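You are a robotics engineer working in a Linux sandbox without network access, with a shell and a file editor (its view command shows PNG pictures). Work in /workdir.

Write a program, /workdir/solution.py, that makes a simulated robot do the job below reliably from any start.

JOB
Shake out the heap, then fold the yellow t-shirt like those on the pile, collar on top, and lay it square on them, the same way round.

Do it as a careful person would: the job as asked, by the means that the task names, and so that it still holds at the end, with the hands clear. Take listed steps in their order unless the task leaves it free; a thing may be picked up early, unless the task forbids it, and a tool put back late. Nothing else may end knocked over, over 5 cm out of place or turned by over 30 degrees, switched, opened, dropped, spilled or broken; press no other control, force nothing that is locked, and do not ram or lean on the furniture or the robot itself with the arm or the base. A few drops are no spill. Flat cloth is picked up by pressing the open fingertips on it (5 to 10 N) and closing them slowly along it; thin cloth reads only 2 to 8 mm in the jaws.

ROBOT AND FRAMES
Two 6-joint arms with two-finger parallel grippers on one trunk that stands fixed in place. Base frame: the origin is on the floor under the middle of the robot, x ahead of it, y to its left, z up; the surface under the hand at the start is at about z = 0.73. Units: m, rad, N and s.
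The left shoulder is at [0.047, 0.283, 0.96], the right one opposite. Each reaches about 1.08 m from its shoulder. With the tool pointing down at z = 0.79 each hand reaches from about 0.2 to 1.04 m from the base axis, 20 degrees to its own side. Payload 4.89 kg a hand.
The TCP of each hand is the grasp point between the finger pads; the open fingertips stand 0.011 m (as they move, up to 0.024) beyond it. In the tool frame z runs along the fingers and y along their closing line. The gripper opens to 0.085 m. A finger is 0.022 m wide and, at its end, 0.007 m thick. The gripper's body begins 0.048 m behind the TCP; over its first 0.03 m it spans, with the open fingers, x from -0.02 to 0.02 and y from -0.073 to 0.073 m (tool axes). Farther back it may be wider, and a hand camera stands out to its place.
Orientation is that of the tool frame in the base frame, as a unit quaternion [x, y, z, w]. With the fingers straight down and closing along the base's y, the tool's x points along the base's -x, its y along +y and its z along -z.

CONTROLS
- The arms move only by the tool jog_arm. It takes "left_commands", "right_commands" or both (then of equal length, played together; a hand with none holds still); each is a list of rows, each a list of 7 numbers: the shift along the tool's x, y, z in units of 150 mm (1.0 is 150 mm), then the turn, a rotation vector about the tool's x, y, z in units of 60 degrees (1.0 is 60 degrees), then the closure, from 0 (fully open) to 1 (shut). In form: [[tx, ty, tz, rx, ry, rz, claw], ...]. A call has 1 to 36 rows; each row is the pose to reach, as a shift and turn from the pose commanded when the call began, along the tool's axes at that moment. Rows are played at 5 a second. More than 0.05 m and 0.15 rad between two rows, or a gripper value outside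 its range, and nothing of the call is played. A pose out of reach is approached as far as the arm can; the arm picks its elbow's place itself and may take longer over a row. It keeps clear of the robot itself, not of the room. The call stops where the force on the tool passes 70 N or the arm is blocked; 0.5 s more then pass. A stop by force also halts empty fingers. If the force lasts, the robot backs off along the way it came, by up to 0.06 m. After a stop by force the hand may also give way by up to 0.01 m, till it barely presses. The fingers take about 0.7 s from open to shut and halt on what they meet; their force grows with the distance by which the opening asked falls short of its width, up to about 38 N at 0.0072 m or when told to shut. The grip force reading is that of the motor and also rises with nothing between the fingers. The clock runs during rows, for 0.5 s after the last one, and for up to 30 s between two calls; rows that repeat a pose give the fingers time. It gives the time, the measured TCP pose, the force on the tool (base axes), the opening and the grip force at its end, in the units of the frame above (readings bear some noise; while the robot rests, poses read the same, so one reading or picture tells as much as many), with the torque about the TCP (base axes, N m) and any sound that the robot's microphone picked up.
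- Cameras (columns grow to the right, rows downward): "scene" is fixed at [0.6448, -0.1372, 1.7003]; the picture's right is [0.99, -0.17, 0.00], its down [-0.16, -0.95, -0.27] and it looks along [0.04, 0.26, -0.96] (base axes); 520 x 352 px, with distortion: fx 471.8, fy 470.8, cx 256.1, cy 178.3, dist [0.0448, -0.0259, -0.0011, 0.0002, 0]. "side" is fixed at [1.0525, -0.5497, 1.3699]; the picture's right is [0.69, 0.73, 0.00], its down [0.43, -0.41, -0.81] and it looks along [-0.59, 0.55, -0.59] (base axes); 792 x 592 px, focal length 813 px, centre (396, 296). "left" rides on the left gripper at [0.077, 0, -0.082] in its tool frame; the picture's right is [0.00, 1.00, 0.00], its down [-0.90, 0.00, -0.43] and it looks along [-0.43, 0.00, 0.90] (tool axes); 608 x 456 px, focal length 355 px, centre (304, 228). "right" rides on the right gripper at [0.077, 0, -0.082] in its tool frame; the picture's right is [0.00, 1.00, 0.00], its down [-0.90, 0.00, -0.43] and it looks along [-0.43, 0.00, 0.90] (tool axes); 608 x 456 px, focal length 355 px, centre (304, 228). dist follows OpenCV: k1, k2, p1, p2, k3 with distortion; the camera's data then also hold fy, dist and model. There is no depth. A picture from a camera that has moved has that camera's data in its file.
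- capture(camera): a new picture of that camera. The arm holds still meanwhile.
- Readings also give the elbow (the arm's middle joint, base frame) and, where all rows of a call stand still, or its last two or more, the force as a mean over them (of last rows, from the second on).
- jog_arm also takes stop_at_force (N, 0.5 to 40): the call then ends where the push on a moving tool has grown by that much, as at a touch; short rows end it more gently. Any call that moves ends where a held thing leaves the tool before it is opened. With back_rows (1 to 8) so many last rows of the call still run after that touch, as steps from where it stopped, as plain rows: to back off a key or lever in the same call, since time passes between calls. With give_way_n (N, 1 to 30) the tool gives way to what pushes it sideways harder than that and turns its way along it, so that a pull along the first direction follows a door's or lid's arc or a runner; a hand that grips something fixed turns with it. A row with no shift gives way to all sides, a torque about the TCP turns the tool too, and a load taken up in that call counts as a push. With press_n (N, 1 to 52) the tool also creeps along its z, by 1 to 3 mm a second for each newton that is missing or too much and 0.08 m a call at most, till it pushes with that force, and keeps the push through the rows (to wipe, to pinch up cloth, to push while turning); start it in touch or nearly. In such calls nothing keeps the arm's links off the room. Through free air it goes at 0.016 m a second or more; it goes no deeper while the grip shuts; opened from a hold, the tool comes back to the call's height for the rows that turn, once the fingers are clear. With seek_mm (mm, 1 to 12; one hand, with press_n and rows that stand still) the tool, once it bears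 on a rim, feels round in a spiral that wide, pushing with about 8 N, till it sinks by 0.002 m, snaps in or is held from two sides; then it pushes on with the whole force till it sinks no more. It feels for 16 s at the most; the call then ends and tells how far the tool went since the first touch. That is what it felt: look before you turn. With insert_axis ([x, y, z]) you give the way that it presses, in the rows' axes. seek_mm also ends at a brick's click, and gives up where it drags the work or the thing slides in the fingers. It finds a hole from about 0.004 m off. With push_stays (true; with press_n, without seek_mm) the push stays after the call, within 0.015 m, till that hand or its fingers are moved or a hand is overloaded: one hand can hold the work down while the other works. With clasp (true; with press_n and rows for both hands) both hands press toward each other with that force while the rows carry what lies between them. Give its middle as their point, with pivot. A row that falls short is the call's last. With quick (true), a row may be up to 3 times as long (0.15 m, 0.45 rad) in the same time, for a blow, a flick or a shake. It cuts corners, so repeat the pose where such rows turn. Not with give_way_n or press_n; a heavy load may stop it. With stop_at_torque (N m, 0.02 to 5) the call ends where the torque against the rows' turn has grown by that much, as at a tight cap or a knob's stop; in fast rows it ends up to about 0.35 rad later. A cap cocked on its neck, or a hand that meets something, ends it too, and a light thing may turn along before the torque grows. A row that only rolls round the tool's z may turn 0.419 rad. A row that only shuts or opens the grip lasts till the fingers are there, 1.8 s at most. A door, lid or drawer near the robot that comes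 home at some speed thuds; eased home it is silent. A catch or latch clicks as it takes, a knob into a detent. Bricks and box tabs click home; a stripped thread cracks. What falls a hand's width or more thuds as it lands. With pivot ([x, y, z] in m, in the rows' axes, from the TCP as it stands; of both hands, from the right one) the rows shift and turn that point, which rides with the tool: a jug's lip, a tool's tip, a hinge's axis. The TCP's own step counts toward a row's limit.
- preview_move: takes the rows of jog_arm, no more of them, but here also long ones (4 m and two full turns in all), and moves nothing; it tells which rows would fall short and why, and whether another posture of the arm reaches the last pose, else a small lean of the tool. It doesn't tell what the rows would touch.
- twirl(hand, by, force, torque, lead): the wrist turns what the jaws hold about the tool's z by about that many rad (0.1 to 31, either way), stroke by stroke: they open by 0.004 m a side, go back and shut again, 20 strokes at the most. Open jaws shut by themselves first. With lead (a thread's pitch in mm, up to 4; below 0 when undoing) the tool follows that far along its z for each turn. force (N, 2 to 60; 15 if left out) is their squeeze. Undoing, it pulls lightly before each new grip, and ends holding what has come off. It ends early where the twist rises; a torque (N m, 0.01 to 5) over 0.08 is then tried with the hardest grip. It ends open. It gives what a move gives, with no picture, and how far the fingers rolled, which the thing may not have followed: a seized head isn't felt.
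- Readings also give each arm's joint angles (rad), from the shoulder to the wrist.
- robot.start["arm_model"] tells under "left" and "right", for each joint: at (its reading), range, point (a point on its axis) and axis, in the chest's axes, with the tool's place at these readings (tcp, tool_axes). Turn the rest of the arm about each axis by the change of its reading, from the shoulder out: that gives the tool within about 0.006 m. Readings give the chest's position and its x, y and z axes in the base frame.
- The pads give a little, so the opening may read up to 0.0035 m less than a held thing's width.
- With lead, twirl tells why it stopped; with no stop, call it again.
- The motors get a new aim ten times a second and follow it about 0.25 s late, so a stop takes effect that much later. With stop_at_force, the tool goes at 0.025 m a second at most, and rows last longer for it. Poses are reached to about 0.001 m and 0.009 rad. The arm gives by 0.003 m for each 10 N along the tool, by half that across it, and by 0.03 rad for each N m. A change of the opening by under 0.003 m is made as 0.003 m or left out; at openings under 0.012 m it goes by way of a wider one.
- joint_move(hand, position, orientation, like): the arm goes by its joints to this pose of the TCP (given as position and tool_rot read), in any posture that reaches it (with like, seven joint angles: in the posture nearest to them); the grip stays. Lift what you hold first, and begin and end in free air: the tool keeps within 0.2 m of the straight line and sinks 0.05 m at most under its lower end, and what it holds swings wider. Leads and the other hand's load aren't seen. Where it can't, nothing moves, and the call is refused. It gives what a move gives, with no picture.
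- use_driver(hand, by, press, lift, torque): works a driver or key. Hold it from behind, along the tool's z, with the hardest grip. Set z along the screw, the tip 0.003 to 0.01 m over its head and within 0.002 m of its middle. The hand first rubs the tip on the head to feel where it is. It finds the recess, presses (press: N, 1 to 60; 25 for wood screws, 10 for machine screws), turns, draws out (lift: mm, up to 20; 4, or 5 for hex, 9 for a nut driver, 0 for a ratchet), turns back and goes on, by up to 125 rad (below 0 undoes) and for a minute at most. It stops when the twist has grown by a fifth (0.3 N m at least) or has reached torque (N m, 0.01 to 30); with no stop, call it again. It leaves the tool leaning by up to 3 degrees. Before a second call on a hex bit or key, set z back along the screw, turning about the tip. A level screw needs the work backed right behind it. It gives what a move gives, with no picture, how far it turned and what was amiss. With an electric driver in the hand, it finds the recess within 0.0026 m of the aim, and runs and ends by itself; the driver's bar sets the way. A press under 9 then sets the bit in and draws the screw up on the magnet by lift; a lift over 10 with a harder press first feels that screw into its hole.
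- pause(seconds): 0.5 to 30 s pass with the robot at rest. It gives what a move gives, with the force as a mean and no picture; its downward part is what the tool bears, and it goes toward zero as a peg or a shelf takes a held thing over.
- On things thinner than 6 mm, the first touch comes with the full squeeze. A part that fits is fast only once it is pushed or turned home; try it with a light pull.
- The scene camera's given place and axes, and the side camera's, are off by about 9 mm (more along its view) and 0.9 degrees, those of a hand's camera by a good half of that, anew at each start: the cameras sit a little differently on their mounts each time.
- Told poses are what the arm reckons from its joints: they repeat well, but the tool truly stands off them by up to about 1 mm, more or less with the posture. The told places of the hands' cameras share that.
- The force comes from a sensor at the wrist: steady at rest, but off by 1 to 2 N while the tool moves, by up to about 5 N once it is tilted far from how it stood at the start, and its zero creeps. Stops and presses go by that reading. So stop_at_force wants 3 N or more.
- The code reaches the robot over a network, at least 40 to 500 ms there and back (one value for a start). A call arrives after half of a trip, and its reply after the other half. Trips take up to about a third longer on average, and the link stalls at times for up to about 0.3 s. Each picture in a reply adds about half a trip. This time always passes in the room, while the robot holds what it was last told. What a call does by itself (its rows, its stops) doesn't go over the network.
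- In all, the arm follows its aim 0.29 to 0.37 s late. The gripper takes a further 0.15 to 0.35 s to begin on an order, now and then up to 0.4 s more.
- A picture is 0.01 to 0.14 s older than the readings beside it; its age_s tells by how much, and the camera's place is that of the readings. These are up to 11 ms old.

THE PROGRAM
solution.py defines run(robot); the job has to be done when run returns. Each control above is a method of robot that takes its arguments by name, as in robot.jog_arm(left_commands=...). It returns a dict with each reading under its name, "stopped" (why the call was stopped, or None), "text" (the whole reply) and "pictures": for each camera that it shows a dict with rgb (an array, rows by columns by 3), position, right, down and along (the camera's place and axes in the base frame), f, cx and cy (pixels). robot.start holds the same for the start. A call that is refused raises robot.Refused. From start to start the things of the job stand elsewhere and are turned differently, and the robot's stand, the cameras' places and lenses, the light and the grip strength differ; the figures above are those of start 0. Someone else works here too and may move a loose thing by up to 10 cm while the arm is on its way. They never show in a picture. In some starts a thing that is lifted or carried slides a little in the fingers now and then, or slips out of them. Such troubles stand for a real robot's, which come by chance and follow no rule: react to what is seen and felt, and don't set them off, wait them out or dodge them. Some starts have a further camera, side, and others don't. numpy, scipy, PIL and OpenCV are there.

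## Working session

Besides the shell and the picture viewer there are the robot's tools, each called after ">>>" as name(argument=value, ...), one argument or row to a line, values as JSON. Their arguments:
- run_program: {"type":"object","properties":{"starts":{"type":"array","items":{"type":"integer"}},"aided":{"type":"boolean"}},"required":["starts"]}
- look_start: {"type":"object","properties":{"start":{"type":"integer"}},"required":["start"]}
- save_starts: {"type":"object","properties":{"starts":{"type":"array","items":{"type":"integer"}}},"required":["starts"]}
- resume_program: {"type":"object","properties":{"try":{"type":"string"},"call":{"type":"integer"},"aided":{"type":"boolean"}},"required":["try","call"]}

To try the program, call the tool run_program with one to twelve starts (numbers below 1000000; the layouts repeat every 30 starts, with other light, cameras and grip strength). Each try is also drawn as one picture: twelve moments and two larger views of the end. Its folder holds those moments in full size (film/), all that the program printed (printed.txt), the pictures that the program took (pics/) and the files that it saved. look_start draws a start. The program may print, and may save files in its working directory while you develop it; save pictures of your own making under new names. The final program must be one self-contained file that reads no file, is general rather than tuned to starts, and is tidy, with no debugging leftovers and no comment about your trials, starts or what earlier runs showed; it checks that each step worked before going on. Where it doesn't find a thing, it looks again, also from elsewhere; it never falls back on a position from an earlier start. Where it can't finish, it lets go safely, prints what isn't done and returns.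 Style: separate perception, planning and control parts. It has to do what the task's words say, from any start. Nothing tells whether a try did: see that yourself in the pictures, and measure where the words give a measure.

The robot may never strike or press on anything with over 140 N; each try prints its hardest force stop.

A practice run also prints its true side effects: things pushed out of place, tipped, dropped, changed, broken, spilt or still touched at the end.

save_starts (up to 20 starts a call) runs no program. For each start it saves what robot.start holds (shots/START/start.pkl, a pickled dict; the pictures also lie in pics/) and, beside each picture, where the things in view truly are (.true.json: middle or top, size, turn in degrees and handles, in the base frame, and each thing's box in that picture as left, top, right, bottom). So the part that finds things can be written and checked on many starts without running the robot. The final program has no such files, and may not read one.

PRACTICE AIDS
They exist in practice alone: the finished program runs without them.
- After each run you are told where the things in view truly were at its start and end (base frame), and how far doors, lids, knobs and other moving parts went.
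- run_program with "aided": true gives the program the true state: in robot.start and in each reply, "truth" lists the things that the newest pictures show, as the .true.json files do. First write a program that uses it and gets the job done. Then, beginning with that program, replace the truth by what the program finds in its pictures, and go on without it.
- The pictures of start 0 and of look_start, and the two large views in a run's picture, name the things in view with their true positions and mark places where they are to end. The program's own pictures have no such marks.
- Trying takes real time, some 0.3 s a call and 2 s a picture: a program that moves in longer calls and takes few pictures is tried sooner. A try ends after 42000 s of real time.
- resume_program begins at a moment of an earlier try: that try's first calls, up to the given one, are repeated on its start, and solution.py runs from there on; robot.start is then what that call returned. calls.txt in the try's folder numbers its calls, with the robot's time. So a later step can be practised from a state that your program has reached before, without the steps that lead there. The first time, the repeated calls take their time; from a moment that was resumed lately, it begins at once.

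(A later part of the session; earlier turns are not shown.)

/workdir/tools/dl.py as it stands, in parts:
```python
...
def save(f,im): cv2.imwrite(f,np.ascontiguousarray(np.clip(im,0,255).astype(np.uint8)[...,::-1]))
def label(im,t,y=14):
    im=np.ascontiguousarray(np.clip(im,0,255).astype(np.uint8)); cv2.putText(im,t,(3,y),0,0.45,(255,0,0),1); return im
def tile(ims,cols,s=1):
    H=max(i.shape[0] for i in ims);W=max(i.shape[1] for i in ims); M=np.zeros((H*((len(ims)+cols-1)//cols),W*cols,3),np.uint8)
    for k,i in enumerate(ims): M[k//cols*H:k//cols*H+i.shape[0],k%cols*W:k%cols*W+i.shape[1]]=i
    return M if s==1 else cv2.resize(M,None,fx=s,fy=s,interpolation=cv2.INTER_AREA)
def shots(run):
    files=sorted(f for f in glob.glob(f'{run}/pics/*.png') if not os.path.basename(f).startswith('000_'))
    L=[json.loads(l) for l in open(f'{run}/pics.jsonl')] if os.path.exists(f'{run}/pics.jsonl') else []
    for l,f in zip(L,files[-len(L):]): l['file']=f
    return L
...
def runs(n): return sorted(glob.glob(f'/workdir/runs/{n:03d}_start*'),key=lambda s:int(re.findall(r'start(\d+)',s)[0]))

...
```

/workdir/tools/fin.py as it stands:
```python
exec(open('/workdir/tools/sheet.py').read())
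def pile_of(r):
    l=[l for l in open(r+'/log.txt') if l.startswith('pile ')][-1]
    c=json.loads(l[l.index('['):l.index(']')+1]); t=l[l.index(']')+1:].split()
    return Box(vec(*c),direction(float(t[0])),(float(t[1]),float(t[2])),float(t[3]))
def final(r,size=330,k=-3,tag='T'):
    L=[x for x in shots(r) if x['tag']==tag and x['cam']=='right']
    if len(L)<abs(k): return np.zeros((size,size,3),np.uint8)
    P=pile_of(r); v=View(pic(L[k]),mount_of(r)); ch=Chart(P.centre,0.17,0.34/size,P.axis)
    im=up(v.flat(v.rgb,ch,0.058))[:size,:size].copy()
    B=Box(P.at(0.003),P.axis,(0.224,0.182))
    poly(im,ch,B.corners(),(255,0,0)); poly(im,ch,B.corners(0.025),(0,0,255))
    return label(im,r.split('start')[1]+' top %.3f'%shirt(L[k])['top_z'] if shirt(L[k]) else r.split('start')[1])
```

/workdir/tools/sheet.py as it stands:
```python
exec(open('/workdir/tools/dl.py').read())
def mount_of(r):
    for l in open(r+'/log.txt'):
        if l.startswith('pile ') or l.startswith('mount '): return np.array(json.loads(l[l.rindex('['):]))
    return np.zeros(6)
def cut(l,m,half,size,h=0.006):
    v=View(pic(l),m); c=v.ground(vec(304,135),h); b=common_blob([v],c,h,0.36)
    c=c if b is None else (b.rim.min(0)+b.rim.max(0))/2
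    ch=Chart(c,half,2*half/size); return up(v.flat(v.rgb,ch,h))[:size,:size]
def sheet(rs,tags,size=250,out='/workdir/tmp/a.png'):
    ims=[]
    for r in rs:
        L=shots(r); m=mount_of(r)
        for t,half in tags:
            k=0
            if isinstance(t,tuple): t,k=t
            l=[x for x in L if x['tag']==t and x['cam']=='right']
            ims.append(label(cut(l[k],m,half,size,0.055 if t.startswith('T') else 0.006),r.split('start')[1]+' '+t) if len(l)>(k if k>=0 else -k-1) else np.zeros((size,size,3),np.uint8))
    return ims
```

View /workdir/tmp/a.png

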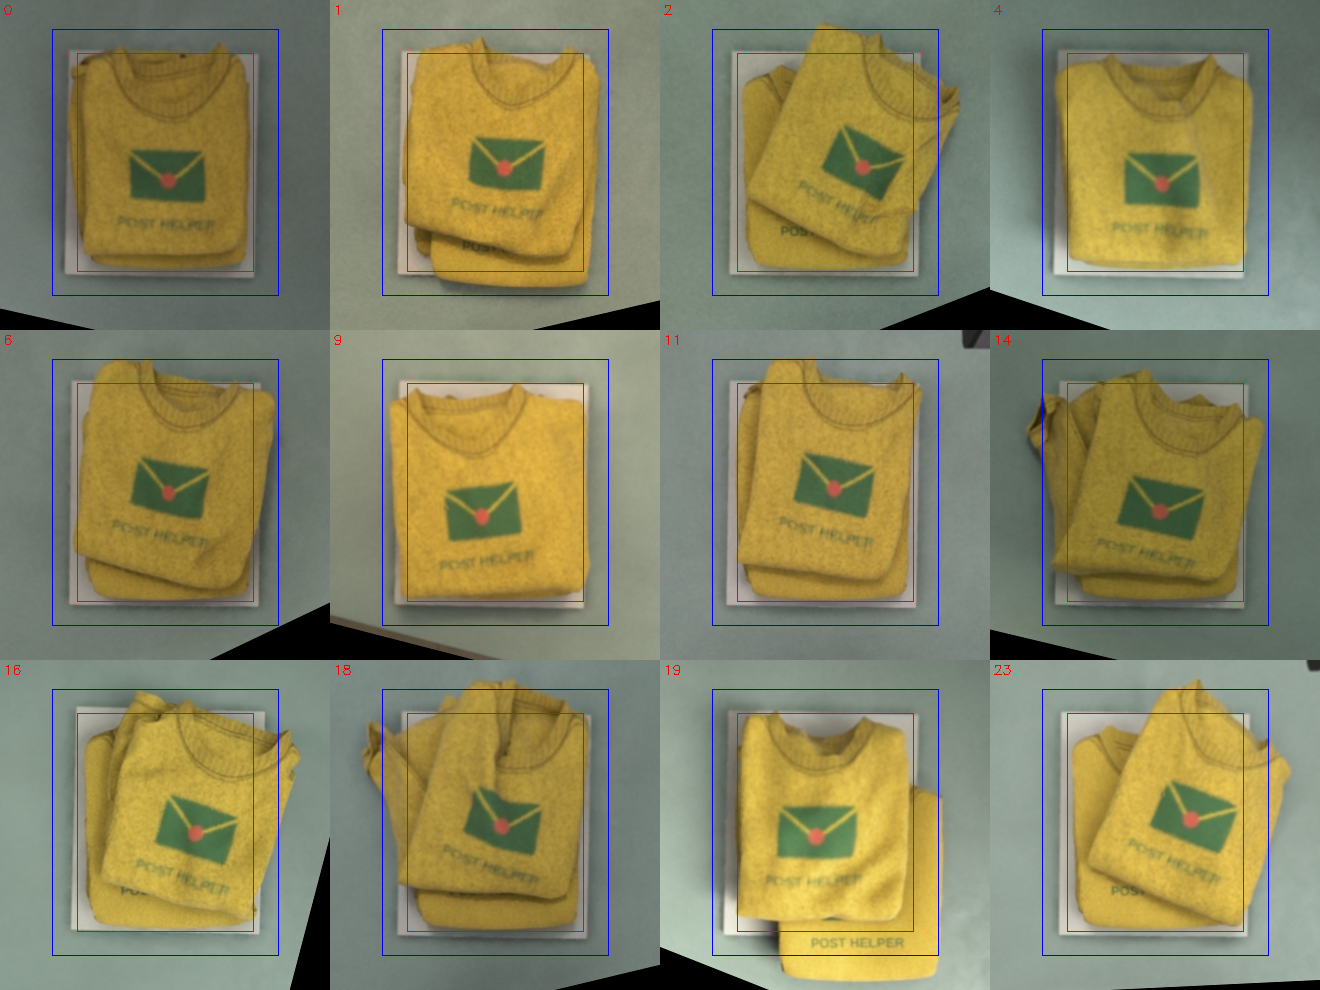

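View /workdir/tmp/b.png

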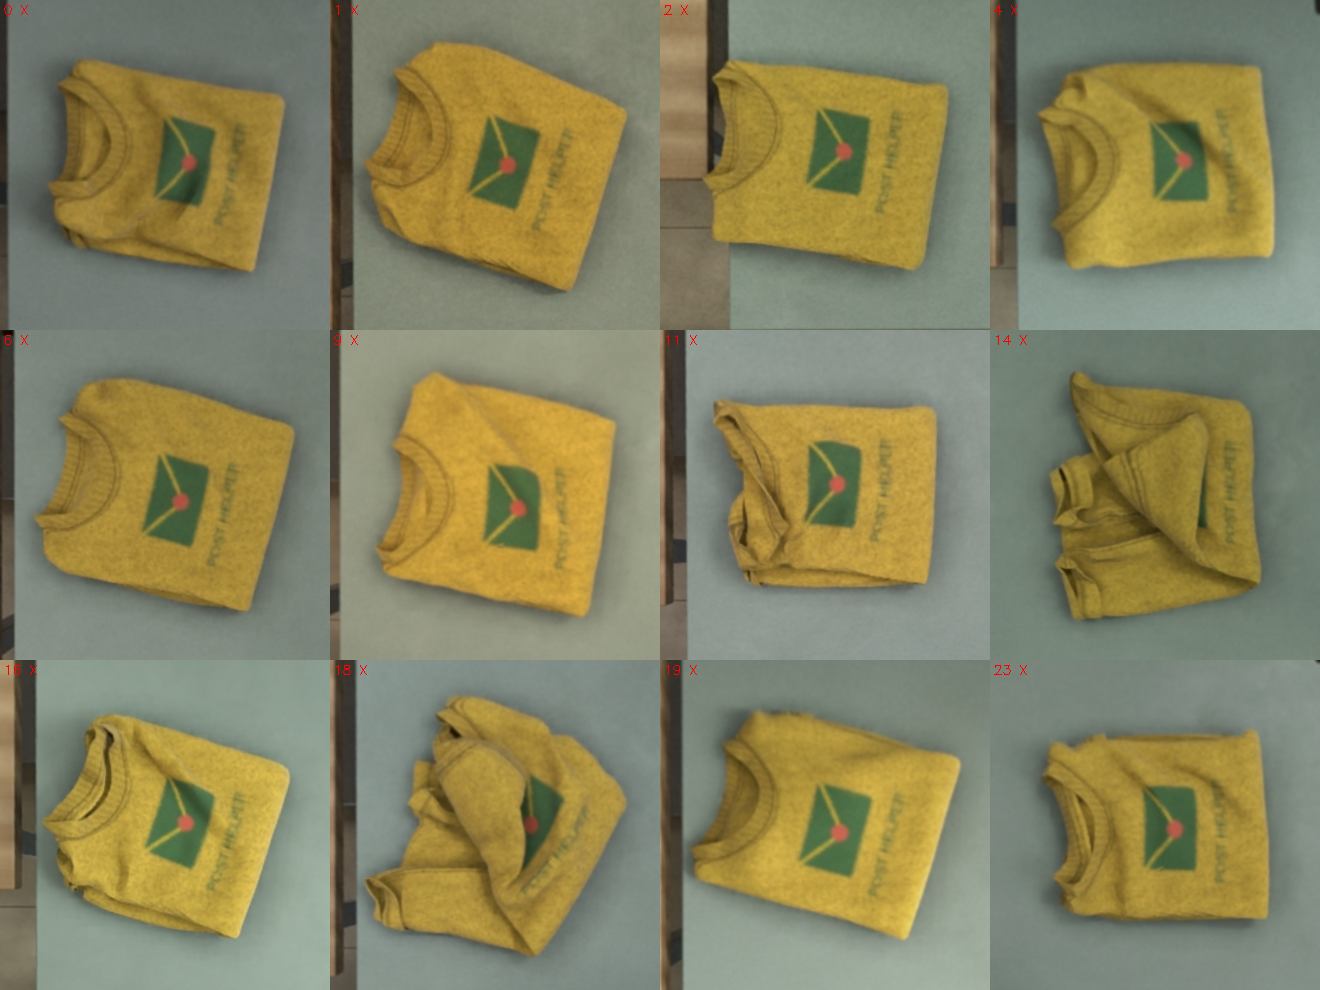

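```bash
cd /workdir; cat > tmp/v.py <<'E'
exec(open('/workdir/tools/fin.py').read())
rs=runs(13)
ims=[]
for r in rs:
    s=int(r.split('start')[1])
    if s in (4,9,16,23,0,2):
        L=[x for x in shots(r) if x['tag']=='T']
        for l in L[:2]: ims.append(label(pic(l)['rgb'],str(s)))
save('/workdir/tmp/a.png',tile(ims,4,0.6))
E
python3 tmp/v.py; python3 - <<'E'
import cv2
for s in (4,23):
    im=cv2.imread(f'/workdir/runs/013_start{s}/film.png'); print(im.shape)
E
ls runs/013_start4/film
```

```text
(1000, 1280, 3)
(1000, 1280, 3)
00_0s.png
01_13s.png
02_26s.png
03_44s.png
04_58s.png
05_74s.png
06_96s.png
07_112s.png
08_128s.png
09_143s.png
10_161s.png
11_175s.png
```

View /workdir/tmp/a.png

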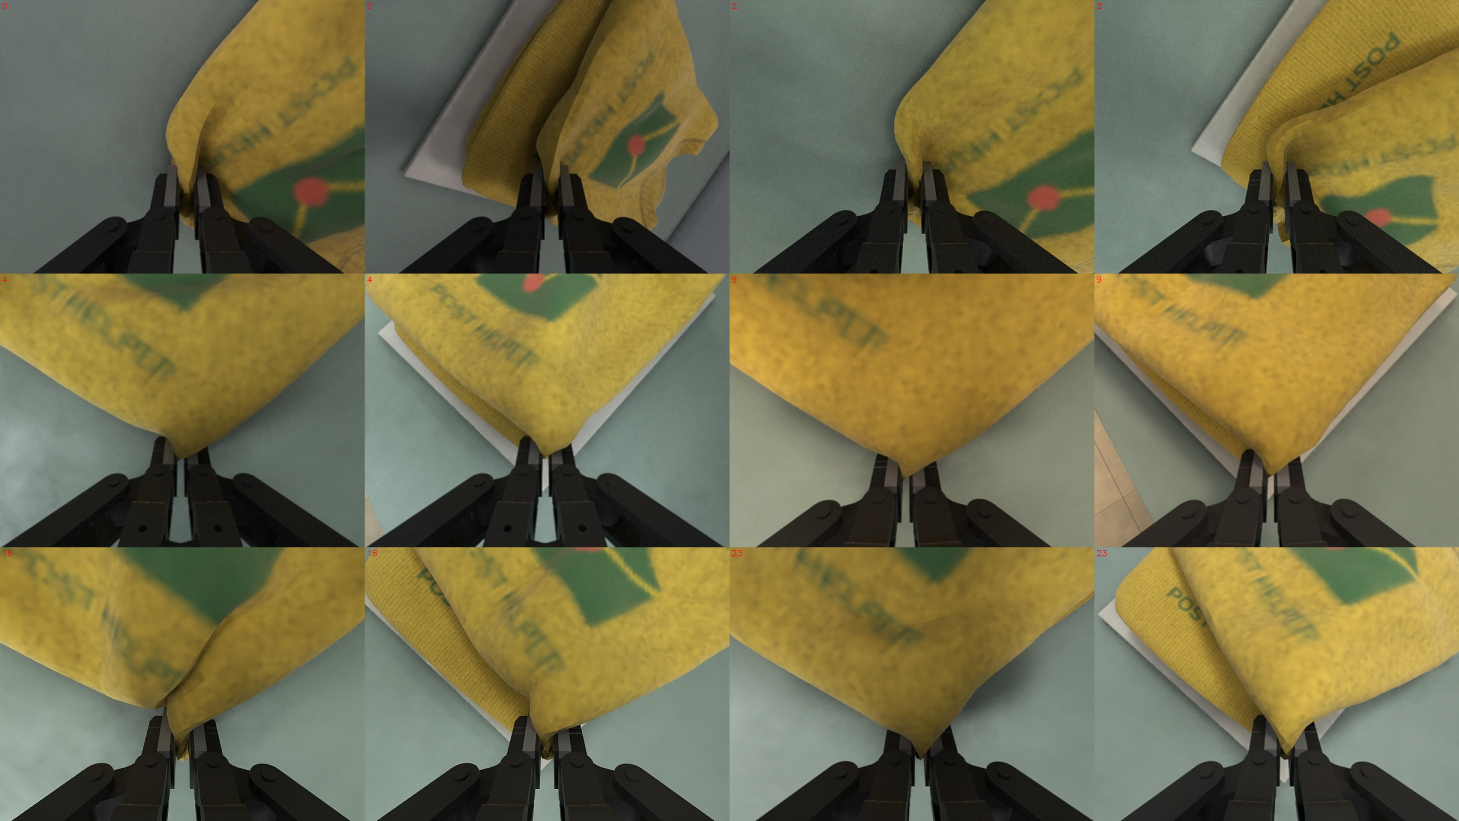

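View /workdir/runs/013_start4/film.png

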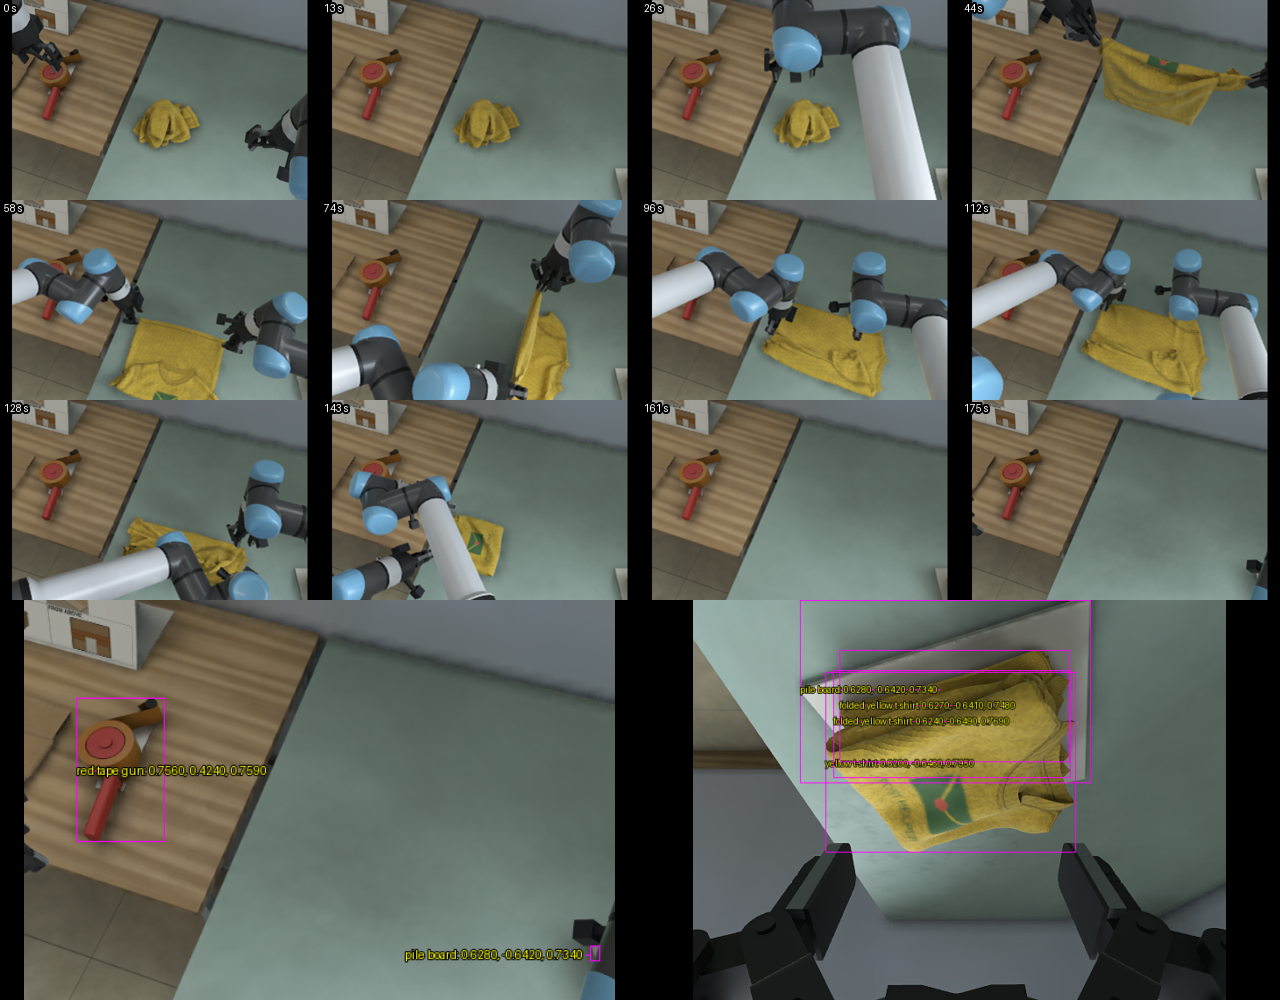

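```bash
cd /workdir; cat > tmp/v.py <<'E'
exec(open('/workdir/tools/fin.py').read())
rs=runs(13)
ims=[]
for r in rs:
    s=int(r.split('start')[1])
    if s in (4,9,6,23,0,11):
        L=[x for x in shots(r) if x['tag']=='T']
        for l in L[-2:]: ims.append(label(pic(l)['rgb'][:330,84:524],str(s)))
save('/workdir/tmp/a.png',tile(ims,4,0.85))
ims=[]
for r in rs:
    s=int(r.split('start')[1])
    if s in (0,6,23): ims+=sheet([r],[('S2',.26),('F1',.24),('F2',.24)],440)
save('/workdir/tmp/b.png',tile(ims,3))
E
python3 tmp/v.py
```

```text
(no output)
```

View /workdir/tmp/a.png

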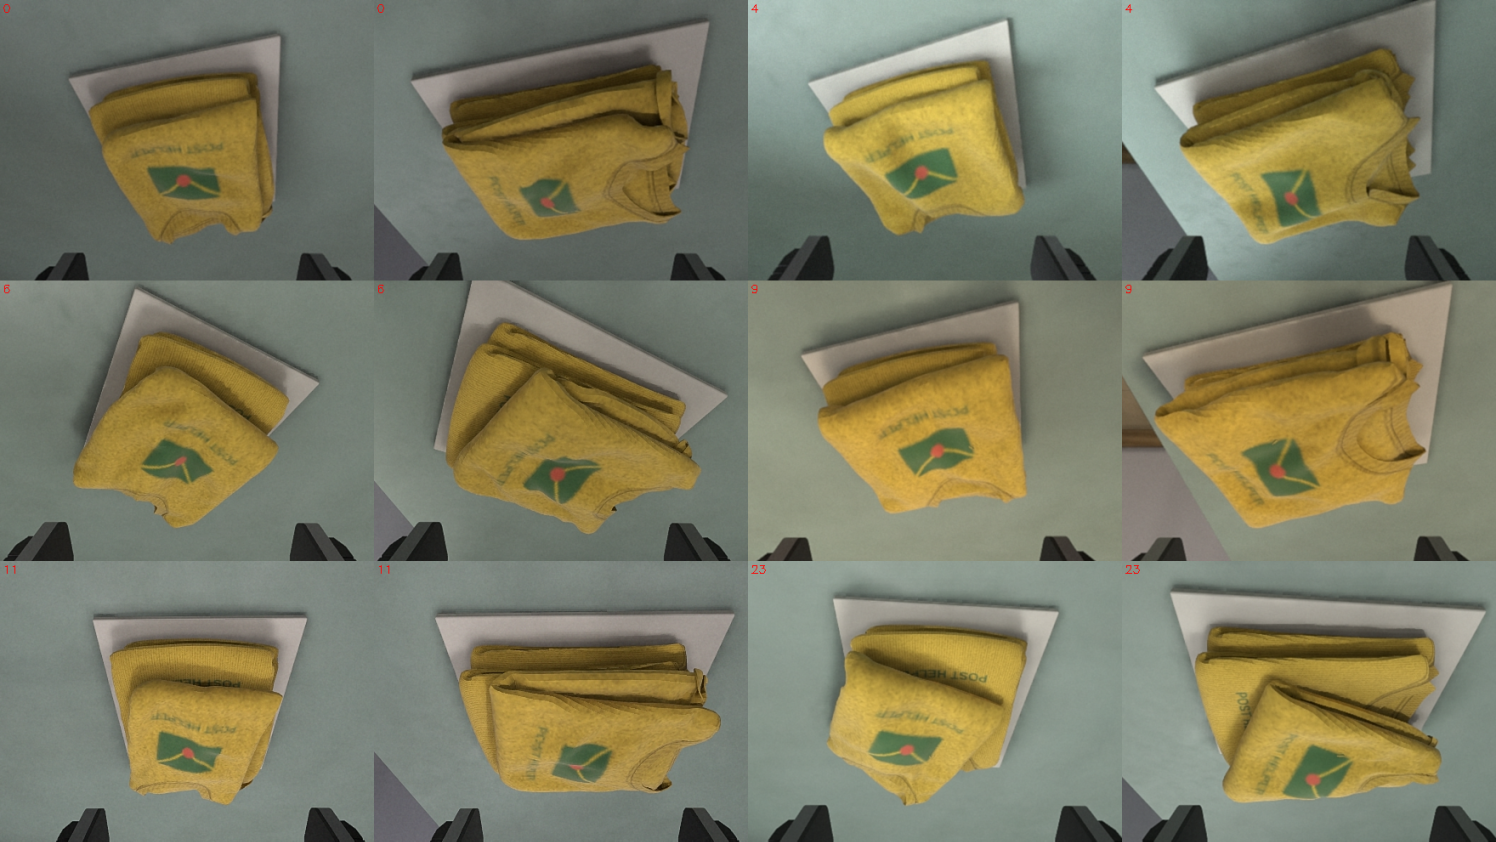

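View /workdir/tmp/b.png

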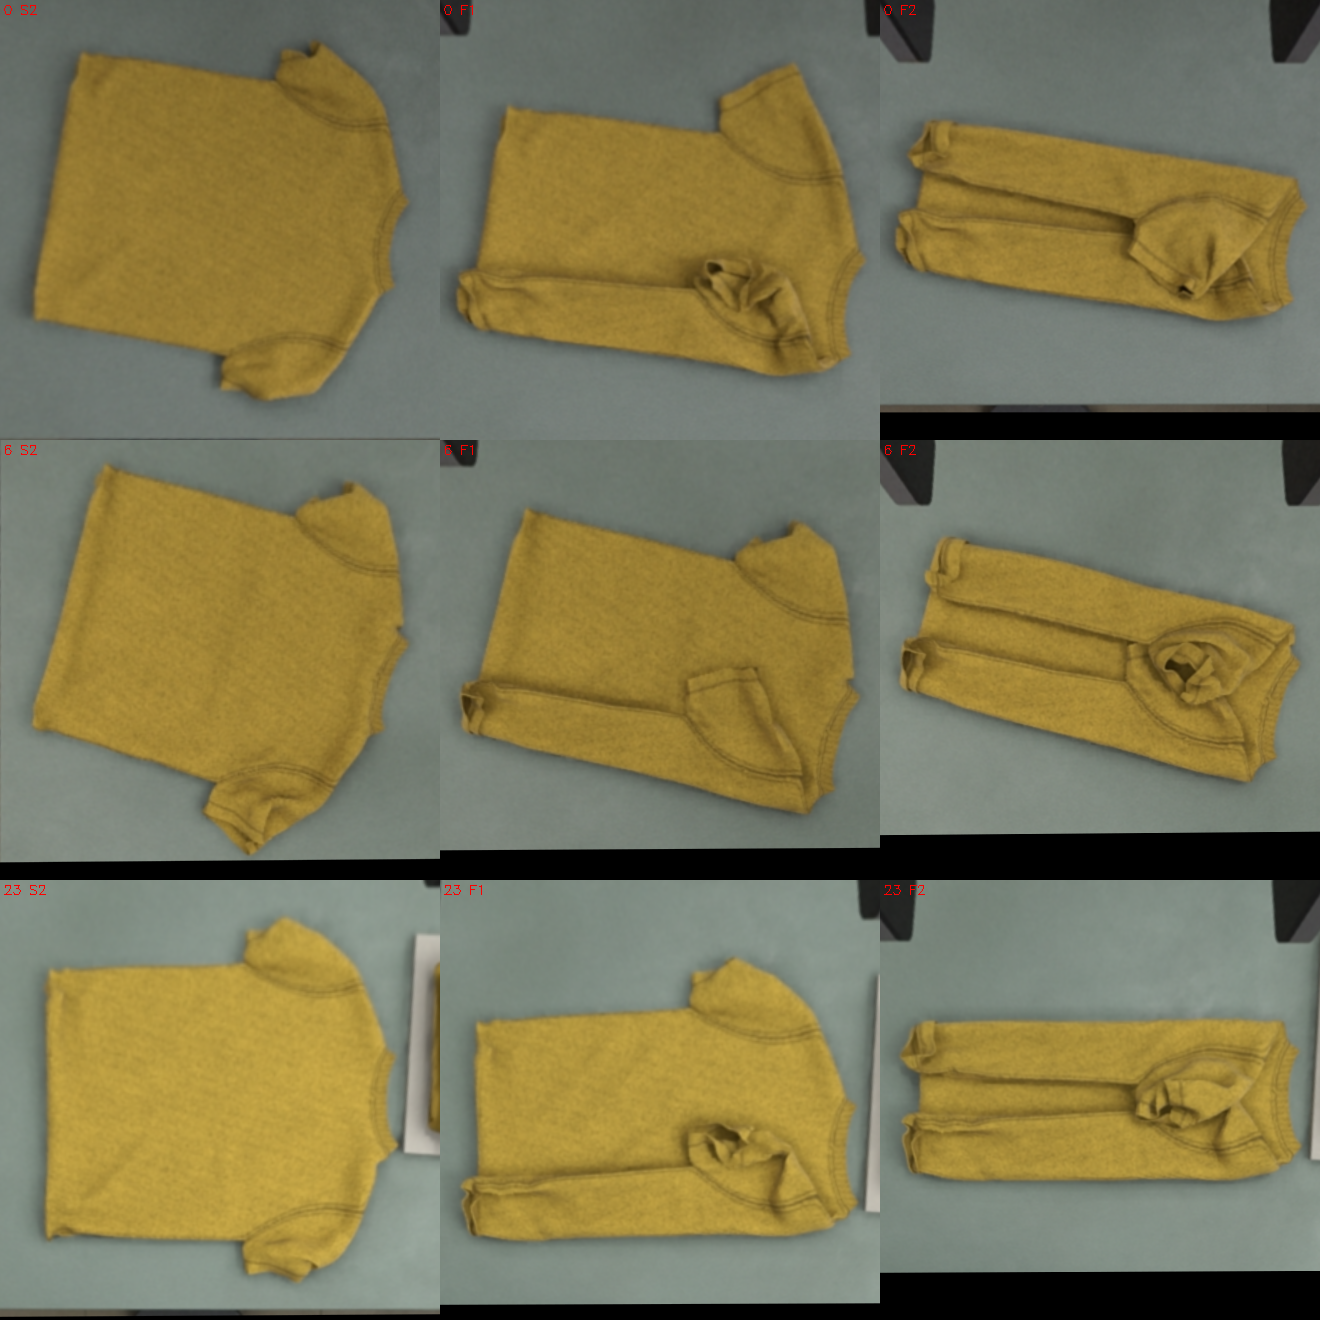

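```bash
cd /workdir; cat > tmp/v.py <<'E'
exec(open('/workdir/tools/fin.py').read())
rs={int(r.split('start')[1]):r for r in runs(13)}
ims=[]
for s in (2,14,9): ims+=sheet([rs[s]],[('S2',.26),('F1',.24),('F2',.24)],440)
save('/workdir/tmp/a.png',tile(ims,3))
ims=[]
for s in (18,4,19,16,1,11): ims+=sheet([rs[s]],[('F1',.24),('F2',.24)],340)
save('/workdir/tmp/b.png',tile(ims,4))
E
python3 tmp/v.py; for s in 2 14 9; do grep -E "^#(3[0-9]) .*(F1|F2)" runs/013_start$s/log.txt | cut -c1-200; done
```

```text
#30 t=78.6 F1 13 rows 23s l[0.565, -0.067, 0.074, -1.743, -0.148, 0.001] f[0.0, -0.0, 0.0] o0.0304 r[0.448, -0.32, 0.075, 1.399, -0.148, 0.001] f[-0.0, 0.0, -0.0] o0.0304
#31 t=81.3 F1 6 rows 199s l[0.565, -0.067, 0.002, -1.74, -0.151, 0.007] f[2.0, -2.0, 7.0] o0.0025 r[0.45, -0.32, 0.002, 1.397, -0.145, -0.011] f[2.0, 0.0, 8.0] o0.0019
#32 t=87.6 F1 25 rows 611s l[0.642, -0.079, 0.087, -1.739, 0.002, -0.209] f[-0.0, -0.0, 0.0] o0.0223 r[0.666, -0.358, 0.089, 1.398, -0.151, 0.211] f[-0.0, -0.0, -1.0] o0.0220
#33 t=90.5 F1 11 rows 14s l[0.5, 0.3, 0.28, -0.597, 0.103, -0.002] f[0.0, -0.0, 0.0] o0.0505 r[0.647, -0.27, 0.444, 0.0, -0.15, -0.002] f[-1.0, 0.0, -1.0] o0.0853
#34 PIC 11 right F1 
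#35 t=94.6 F2 12 rows 19s l[0.772, -0.088, 0.074, -1.71, -0.152, -0.001] f[0.0, -1.0, 0.0] o0.0288 r[0.822, -0.366, 0.075, 1.426, -0.148, 0.001] f[-0.0, 0.0, -0.0] o0.0301
#36 t=101.5 F2 6 rows 548s l[0.772, -0.089, 0.003, -1.714, -0.146, -0.003] f[-1.0, 0.0, 9.0] o0.0040 r[0.822, -0.366, 0.003, 1.427, -0.15, 0.001] f[-2.0, 0.0, 6.0] o0.0043
#37 t=107.6 F2 24 rows 379s l[0.621, -0.066, 0.086, -1.712, -0.151, 0.213] f[1.0, -1.0, 0.0] o0.0220 r[0.496, -0.319, 0.095, 1.431, -0.148, -0.21] f[1.0, 0.0, -1.0] o0.0220
#38 t=111.4 F2 12 rows 10s l[0.5, 0.3, 0.28, -0.603, 0.099, 0.004] f[0.0, 0.0, 0.0] o0.0508 r[0.609, -0.252, 0.365, -0.002, -0.148, 0.002] f[-0.0, 1.0, -1.0] o0.0853
#39 PIC 12 right F2 
#30 t=86.2 F1 13 rows 28s l[0.425, 0.072, 0.073, -1.556, -0.15, 0.004] f[-0.0, 0.0, 0.0] o0.0312 r[0.38, -0.199, 0.075, -1.557, 0.15, -0.004] f[-0.0, -1.0, -0.0] o0.0304
#31 t=89.2 F1 6 rows 289s l[0.426, 0.071, 0.003, -1.553, -0.143, 0.008] f[2.0, -0.0, 10.0] o0.0027 r[0.382, -0.199, 0.003, -1.557, 0.149, 0.009] f[2.0, -0.0, 7.0] o0.0035
#32 t=95.1 F1 22 rows 645s l[0.581, 0.075, 0.086, -1.555, -0.15, -0.206] f[-0.0, 1.0, -0.0] o0.0215 r[0.632, -0.196, 0.089, -1.559, 0.154, -0.21] f[-0.0, -0.0, -0.0] o0.0222
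#33 t=98.5 F1 13 rows 12s l[0.5, 0.388, 0.28, -0.602, 0.1, 0.002] f[-0.0, -0.0, -0.0] o0.0495 r[0.622, -0.113, 0.444, 0.002, -0.15, 0.002] f[-0.0, -0.0, -0.0] o0.0850
#34 PIC 11 right F1 
#35 t=103.8 F2 13 rows 18s l[0.717, 0.076, 0.074, -1.547, -0.15, -0.001] f[0.0, 0.0, 0.0] o0.0316 r[0.769, -0.229, 0.075, -1.542, 0.151, -0.001] f[-0.0, 0.0, -0.0] o0.0304
#36 t=106.5 F2 6 rows 107s l[0.717, 0.076, 0.003, -1.547, -0.147, 0.002] f[-1.0, -1.0, 9.0] o0.0031 r[0.769, -0.228, 0.005, -1.542, 0.15, 0.001] f[-2.0, -0.0, 11.0] o0.0020
#37 t=112.4 F2 22 rows 398s l[0.558, 0.073, 0.086, -1.547, -0.153, 0.214] f[-0.0, -0.0, -0.0] o0.0218 r[0.519, -0.235, 0.095, -1.545, 0.146, 0.21] f[-0.0, -0.0, -1.0] o0.0218
#38 t=115.9 F2 13 rows 21s l[0.501, 0.387, 0.279, -0.598, 0.101, -0.002] f[-0.0, -0.0, -0.0] o0.0499 r[0.579, -0.113, 0.365, 0.002, -0.148, 0.0] f[-0.0, 0.0, -1.0] o0.0846
#39 PIC 12 right F2 
#30 t=81.6 F1 12 rows 21s l[0.484, 0.01, 0.074, -1.755, -0.154, 0.0] f[0.0, -1.0, 0.0] o0.0297 r[0.344, -0.23, 0.074, 1.388, -0.149, -0.001] f[-0.0, -0.0, 0.0] o0.0297
#31 t=88.8 F1 6 rows 730s l[0.485, 0.008, 0.002, -1.752, -0.143, 0.007] f[2.0, -1.0, 7.0] o0.0033 r[0.346, -0.23, 0.002, 1.387, -0.147, -0.011] f[1.0, -0.0, 8.0] o0.0020
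#32 t=94.9 F1 24 rows 531s l[0.625, -0.016, 0.086, -1.752, -0.152, -0.211] f[0.0, -0.0, -1.0] o0.0221 r[0.668, -0.29, 0.089, 1.39, -0.148, 0.209] f[-1.0, -0.0, -0.0] o0.0221
#33 t=98.0 F1 11 rows 25s l[0.5, 0.299, 0.279, -0.598, 0.104, 0.001] f[0.0, -0.0, 1.0] o0.0502 r[0.637, -0.209, 0.443, -0.004, -0.152, -0.004] f[0.0, -0.0, -1.0] o0.0851
#34 PIC 11 right F1 
#35 t=102.5 F2 12 rows 18s l[0.775, -0.058, 0.074, -1.758, -0.148, 0.0] f[0.0, -0.0, -0.0] o0.0290 r[0.758, -0.33, 0.075, 1.383, -0.145, -0.002] f[-0.0, 0.0, 0.0] o0.0297
#36 t=109.5 F2 6 rows 465s l[0.776, -0.058, 0.002, -1.758, -0.147, 0.002] f[-1.0, 0.0, 5.0] o0.0023 r[0.758, -0.329, 0.002, 1.386, -0.148, 0.003] f[-1.0, 0.0, 6.0] o0.0033
#37 t=115.2 F2 22 rows 424s l[0.607, -0.026, 0.086, -1.757, -0.151, 0.211] f[-0.0, -1.0, 1.0] o0.0224 r[0.523, -0.285, 0.095, 1.384, -0.146, -0.211] f[-0.0, 0.0, -0.0] o0.0221
#38 t=118.5 F2 11 rows 11s l[0.5, 0.301, 0.28, -0.6, 0.103, 0.0] f[-0.0, -0.0, 1.0] o0.0505 r[0.596, -0.199, 0.365, -0.002, -0.15, 0.002] f[-0.0, -0.0, -0.0] o0.0851
#39 PIC 12 right F2 
```

View /workdir/tmp/a.png

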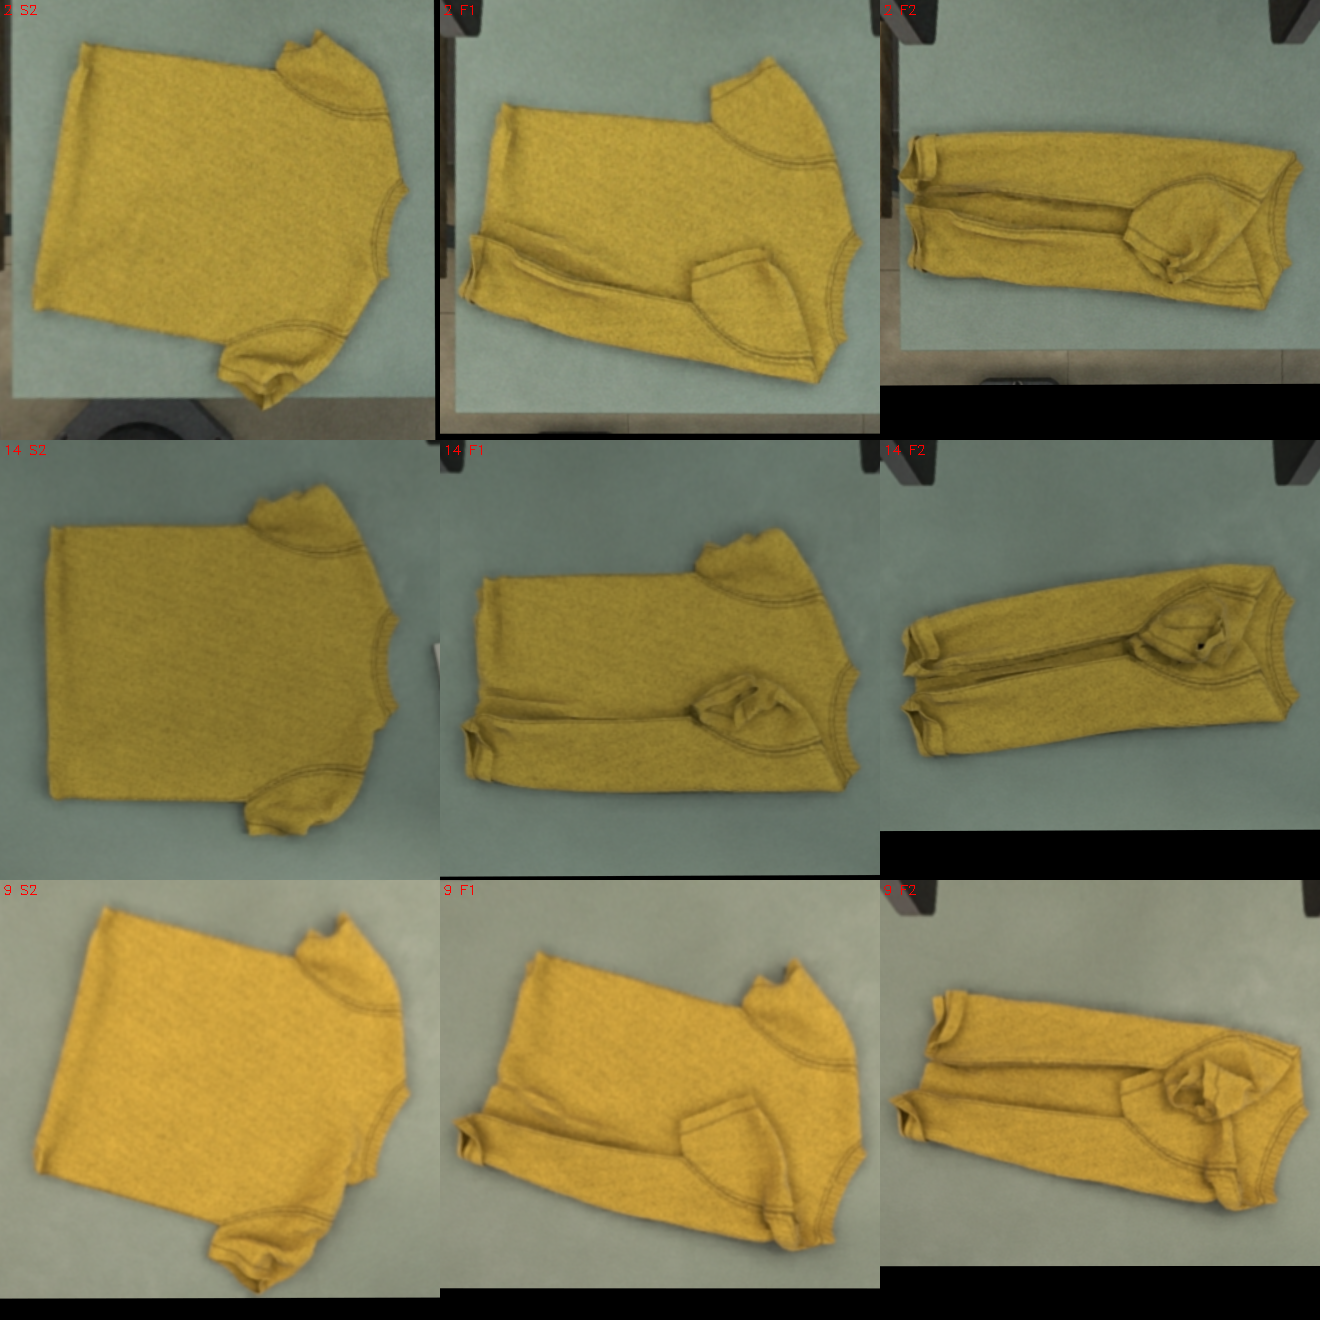

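View /workdir/tmp/b.png

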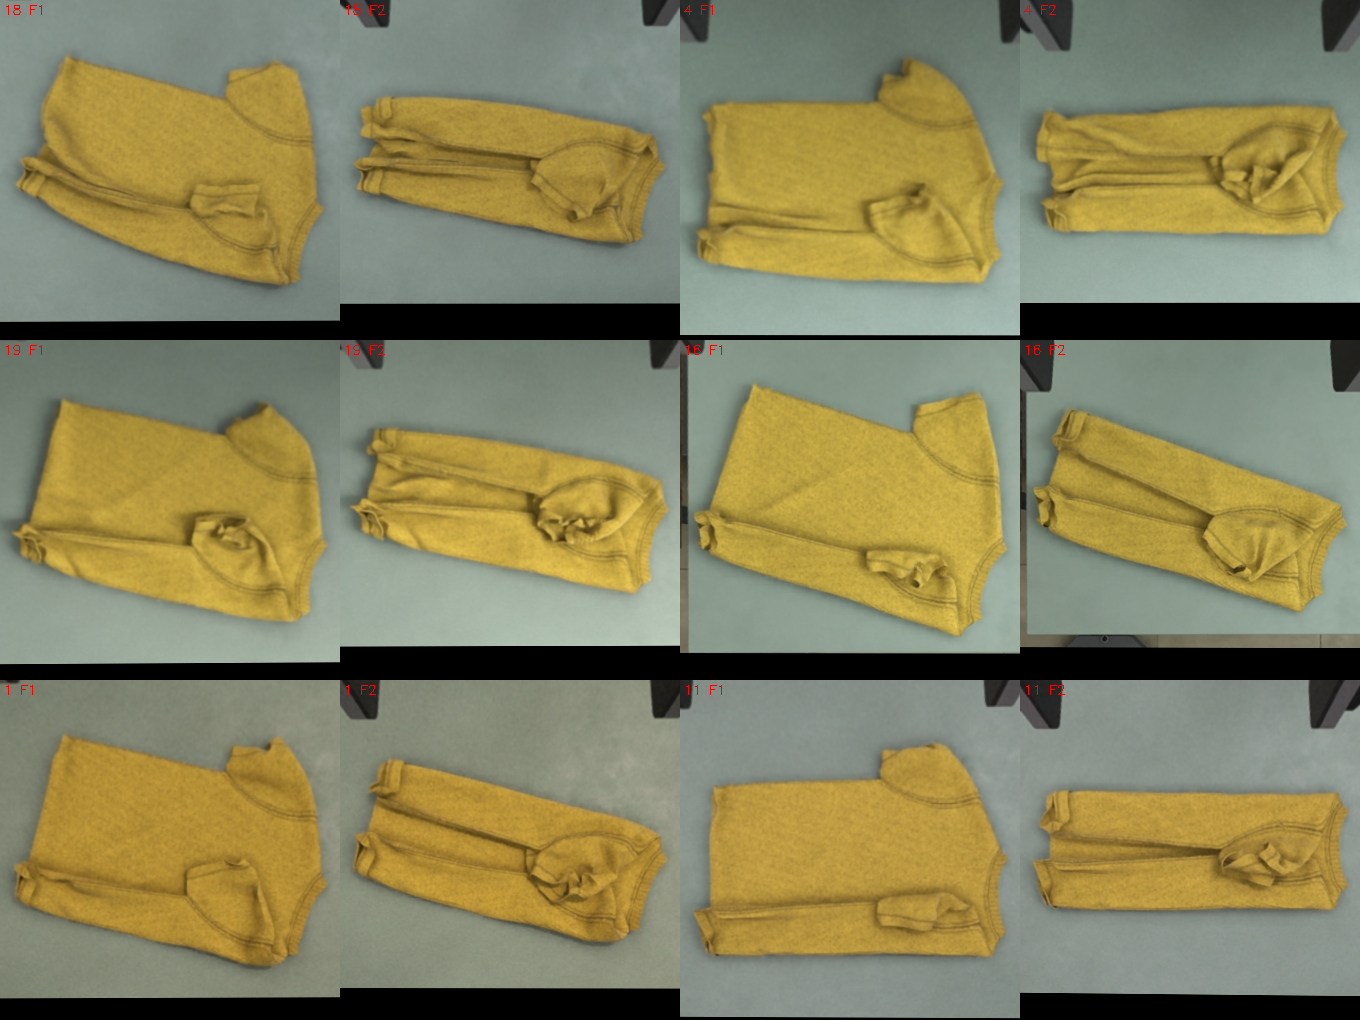

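```bash
cd /workdir; sed -n 15,32p runs/013_start4/calls.txt | cut -c1-250; for r in runs/013_*; do echo $r $(grep -E "^(table|pile|price)" $r/log.txt | cut -c1-70 | tr '\n' ' '); done; grep -n "drag\|VARS\|drop" tmp/sol010.py | head -20
```

```text
15 26.3 s jog_arm
16 26.7 s capture
17 30.7 s jog_arm
18 38.3 s jog_arm
19 42.1 s jog_arm
20 44.3 s jog_arm
21 49.7 s jog_arm
22 53.4 s jog_arm
23 53.7 s capture
24 58.1 s jog_arm
25 65.5 s jog_arm
26 73.8 s jog_arm
27 78.0 s jog_arm
28 81.4 s jog_arm
29 81.7 s capture
30 85.8 s jog_arm
31 89.8 s jog_arm
32 95.7 s jog_arm
runs/013_start0 pile [0.6823, -0.7598] 0.2211 0.2124 0.1776 0.0429 0.0757 [-0.0021, 0. table 0.4 0.085 [0.48, -0.185] [0.7, 0.005] 1.3963 0.08 price 0.6766 price 2.3162 price 0.2157 price 0.3292 price 2.1364 price 0.1796
runs/013_start1 pile [0.5175, -0.6606] -0.2249 0.2151 0.178 0.0418 0.0939 [0.0008, -0. table 0.305 0.09 [0.42, -0.18] [0.635, 0.01] 1.309 0.0 price 0.6776 price 0.9204 price 0.3711 price 0.3292 price 5.0514 price 0.0367
runs/013_start11 pile [0.6825, -0.6222] 0.0181 0.2138 0.1763 0.0422 0.1125 [-0.0063, -0 table 0.4 0.14 [0.48, -0.13] [0.65, 0.08] 1.5708 0.0 price 0.6666 price 2.7133 price 0.3292 price 0.3285 price 5.4619 price 0.3921
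runs/013_start14 pile [0.4839, -0.5051] 0.2342 0.2152 0.1768 0.0431 0.1734 [0.0005, -0. table 0.3 0.23 [0.42, -0.04] [0.57, 0.1] 1.5708 0.0 price 0.6993 price 1.5075 price 0.3361 price 0.3341 price 2.0013 price 0.0971
runs/013_start16 pile [0.6926, -0.8833] 0.2546 0.2139 0.1799 0.0416 0.189 [0.0013, 0.00 table 0.4 -0.065 [0.48, -0.335] [0.71, -0.135] 1.2217 0.08 price 0.8782 price 1.6684 price 3.3559 price 2.7126 price 0.772 price 2.1701
runs/013_start18 pile [0.5905, -0.8104] -0.2372 0.213 0.1769 0.0422 0.1184 [0.0006, -0. table 0.3 -0.065 [0.42, -0.335] [0.61, -0.125] 1.309 0.0 price 0.6602 price 2.0359 price 3.2373 price 1.8421 price 0.02 price 0.0556
runs/013_start19 pile [0.4663, -0.6404] 0.3772 0.2148 0.1785 0.0429 0.0838 [0.0013, -0. table 0.3 0.085 [0.42, -0.185] [0.63, 0.005] 1.309 0.0 price 0.6648 price 0.9197 price 0.3392 price 0.3392 price 1.3264 price 0.0397
runs/013_start2 pile [0.7352, -0.7186] -0.3668 0.2144 0.1763 0.0421 0.2299 [-0.0004, - table 0.445 -0.015 [0.525, -0.285] [0.715, -0.065] 1.3963 0.08 price 1.4311 price 2.8065 price 0.7493 price 0.4306 price 0.7653 price 8.0196
runs/013_start23 pile [0.6494, -0.3993] -0.0449 0.2131 0.1758 0.0427 0.0942 [-0.0045, 0 table 0.34 0.375 [0.42, 0.0] [0.59, 0.155] 1.5708 0.0 price 0.8845 price 1.9392 price 0.328 price 0.3268 price 2.6108 price 0.9097
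runs/013_start4 pile [0.6205, -0.6477] 0.3292 0.2124 0.1782 0.0428 0.1576 [0.0007, 0.0 table 0.395 0.14 [0.475, -0.13] [0.645, 0.08] 1.5708 0.0 price 0.6689 price 2.7056 price 0.3384 price 0.3385 price 5.1302 price 0.891
runs/013_start6 pile [0.52, -0.7622] -0.4414 0.2148 0.1782 0.0422 0.1578 [0.0015, 0.00 table 0.3 0.09 [0.42, -0.18] [0.63, 0.01] 1.309 0.0 price 0.6651 price 0.9138 price 0.3918 price 0.3292 price 3.7933 price 0.0469
runs/013_start9 pile [0.4745, -0.685] 0.2539 0.2156 0.1792 0.0431 0.1499 [0.0025, -0.0 table 0.305 0.085 [0.42, -0.185] [0.635, 0.005] 1.309 0.0 price 0.6876 price 0.9313 price 0.3392 price 0.3392 price 3.5358 price 0.8858
683:def spread_ways(hem, foot, angle, drop=0.39):
693:              taut((middle + 0.25 * inward + line - drop * ahead) / 2, start + 0.35 * (angle - start), half, drop + 0.03, 0.4),
694:              taut(line - (drop - 0.02) * ahead, angle, half, drop + 0.04, 0.4), taut(line - (drop - 0.01) * ahead, angle, half, drop - 0.01, 0.4),
932:VARS = {
948:    var = VARS[start_id(robot)]
```

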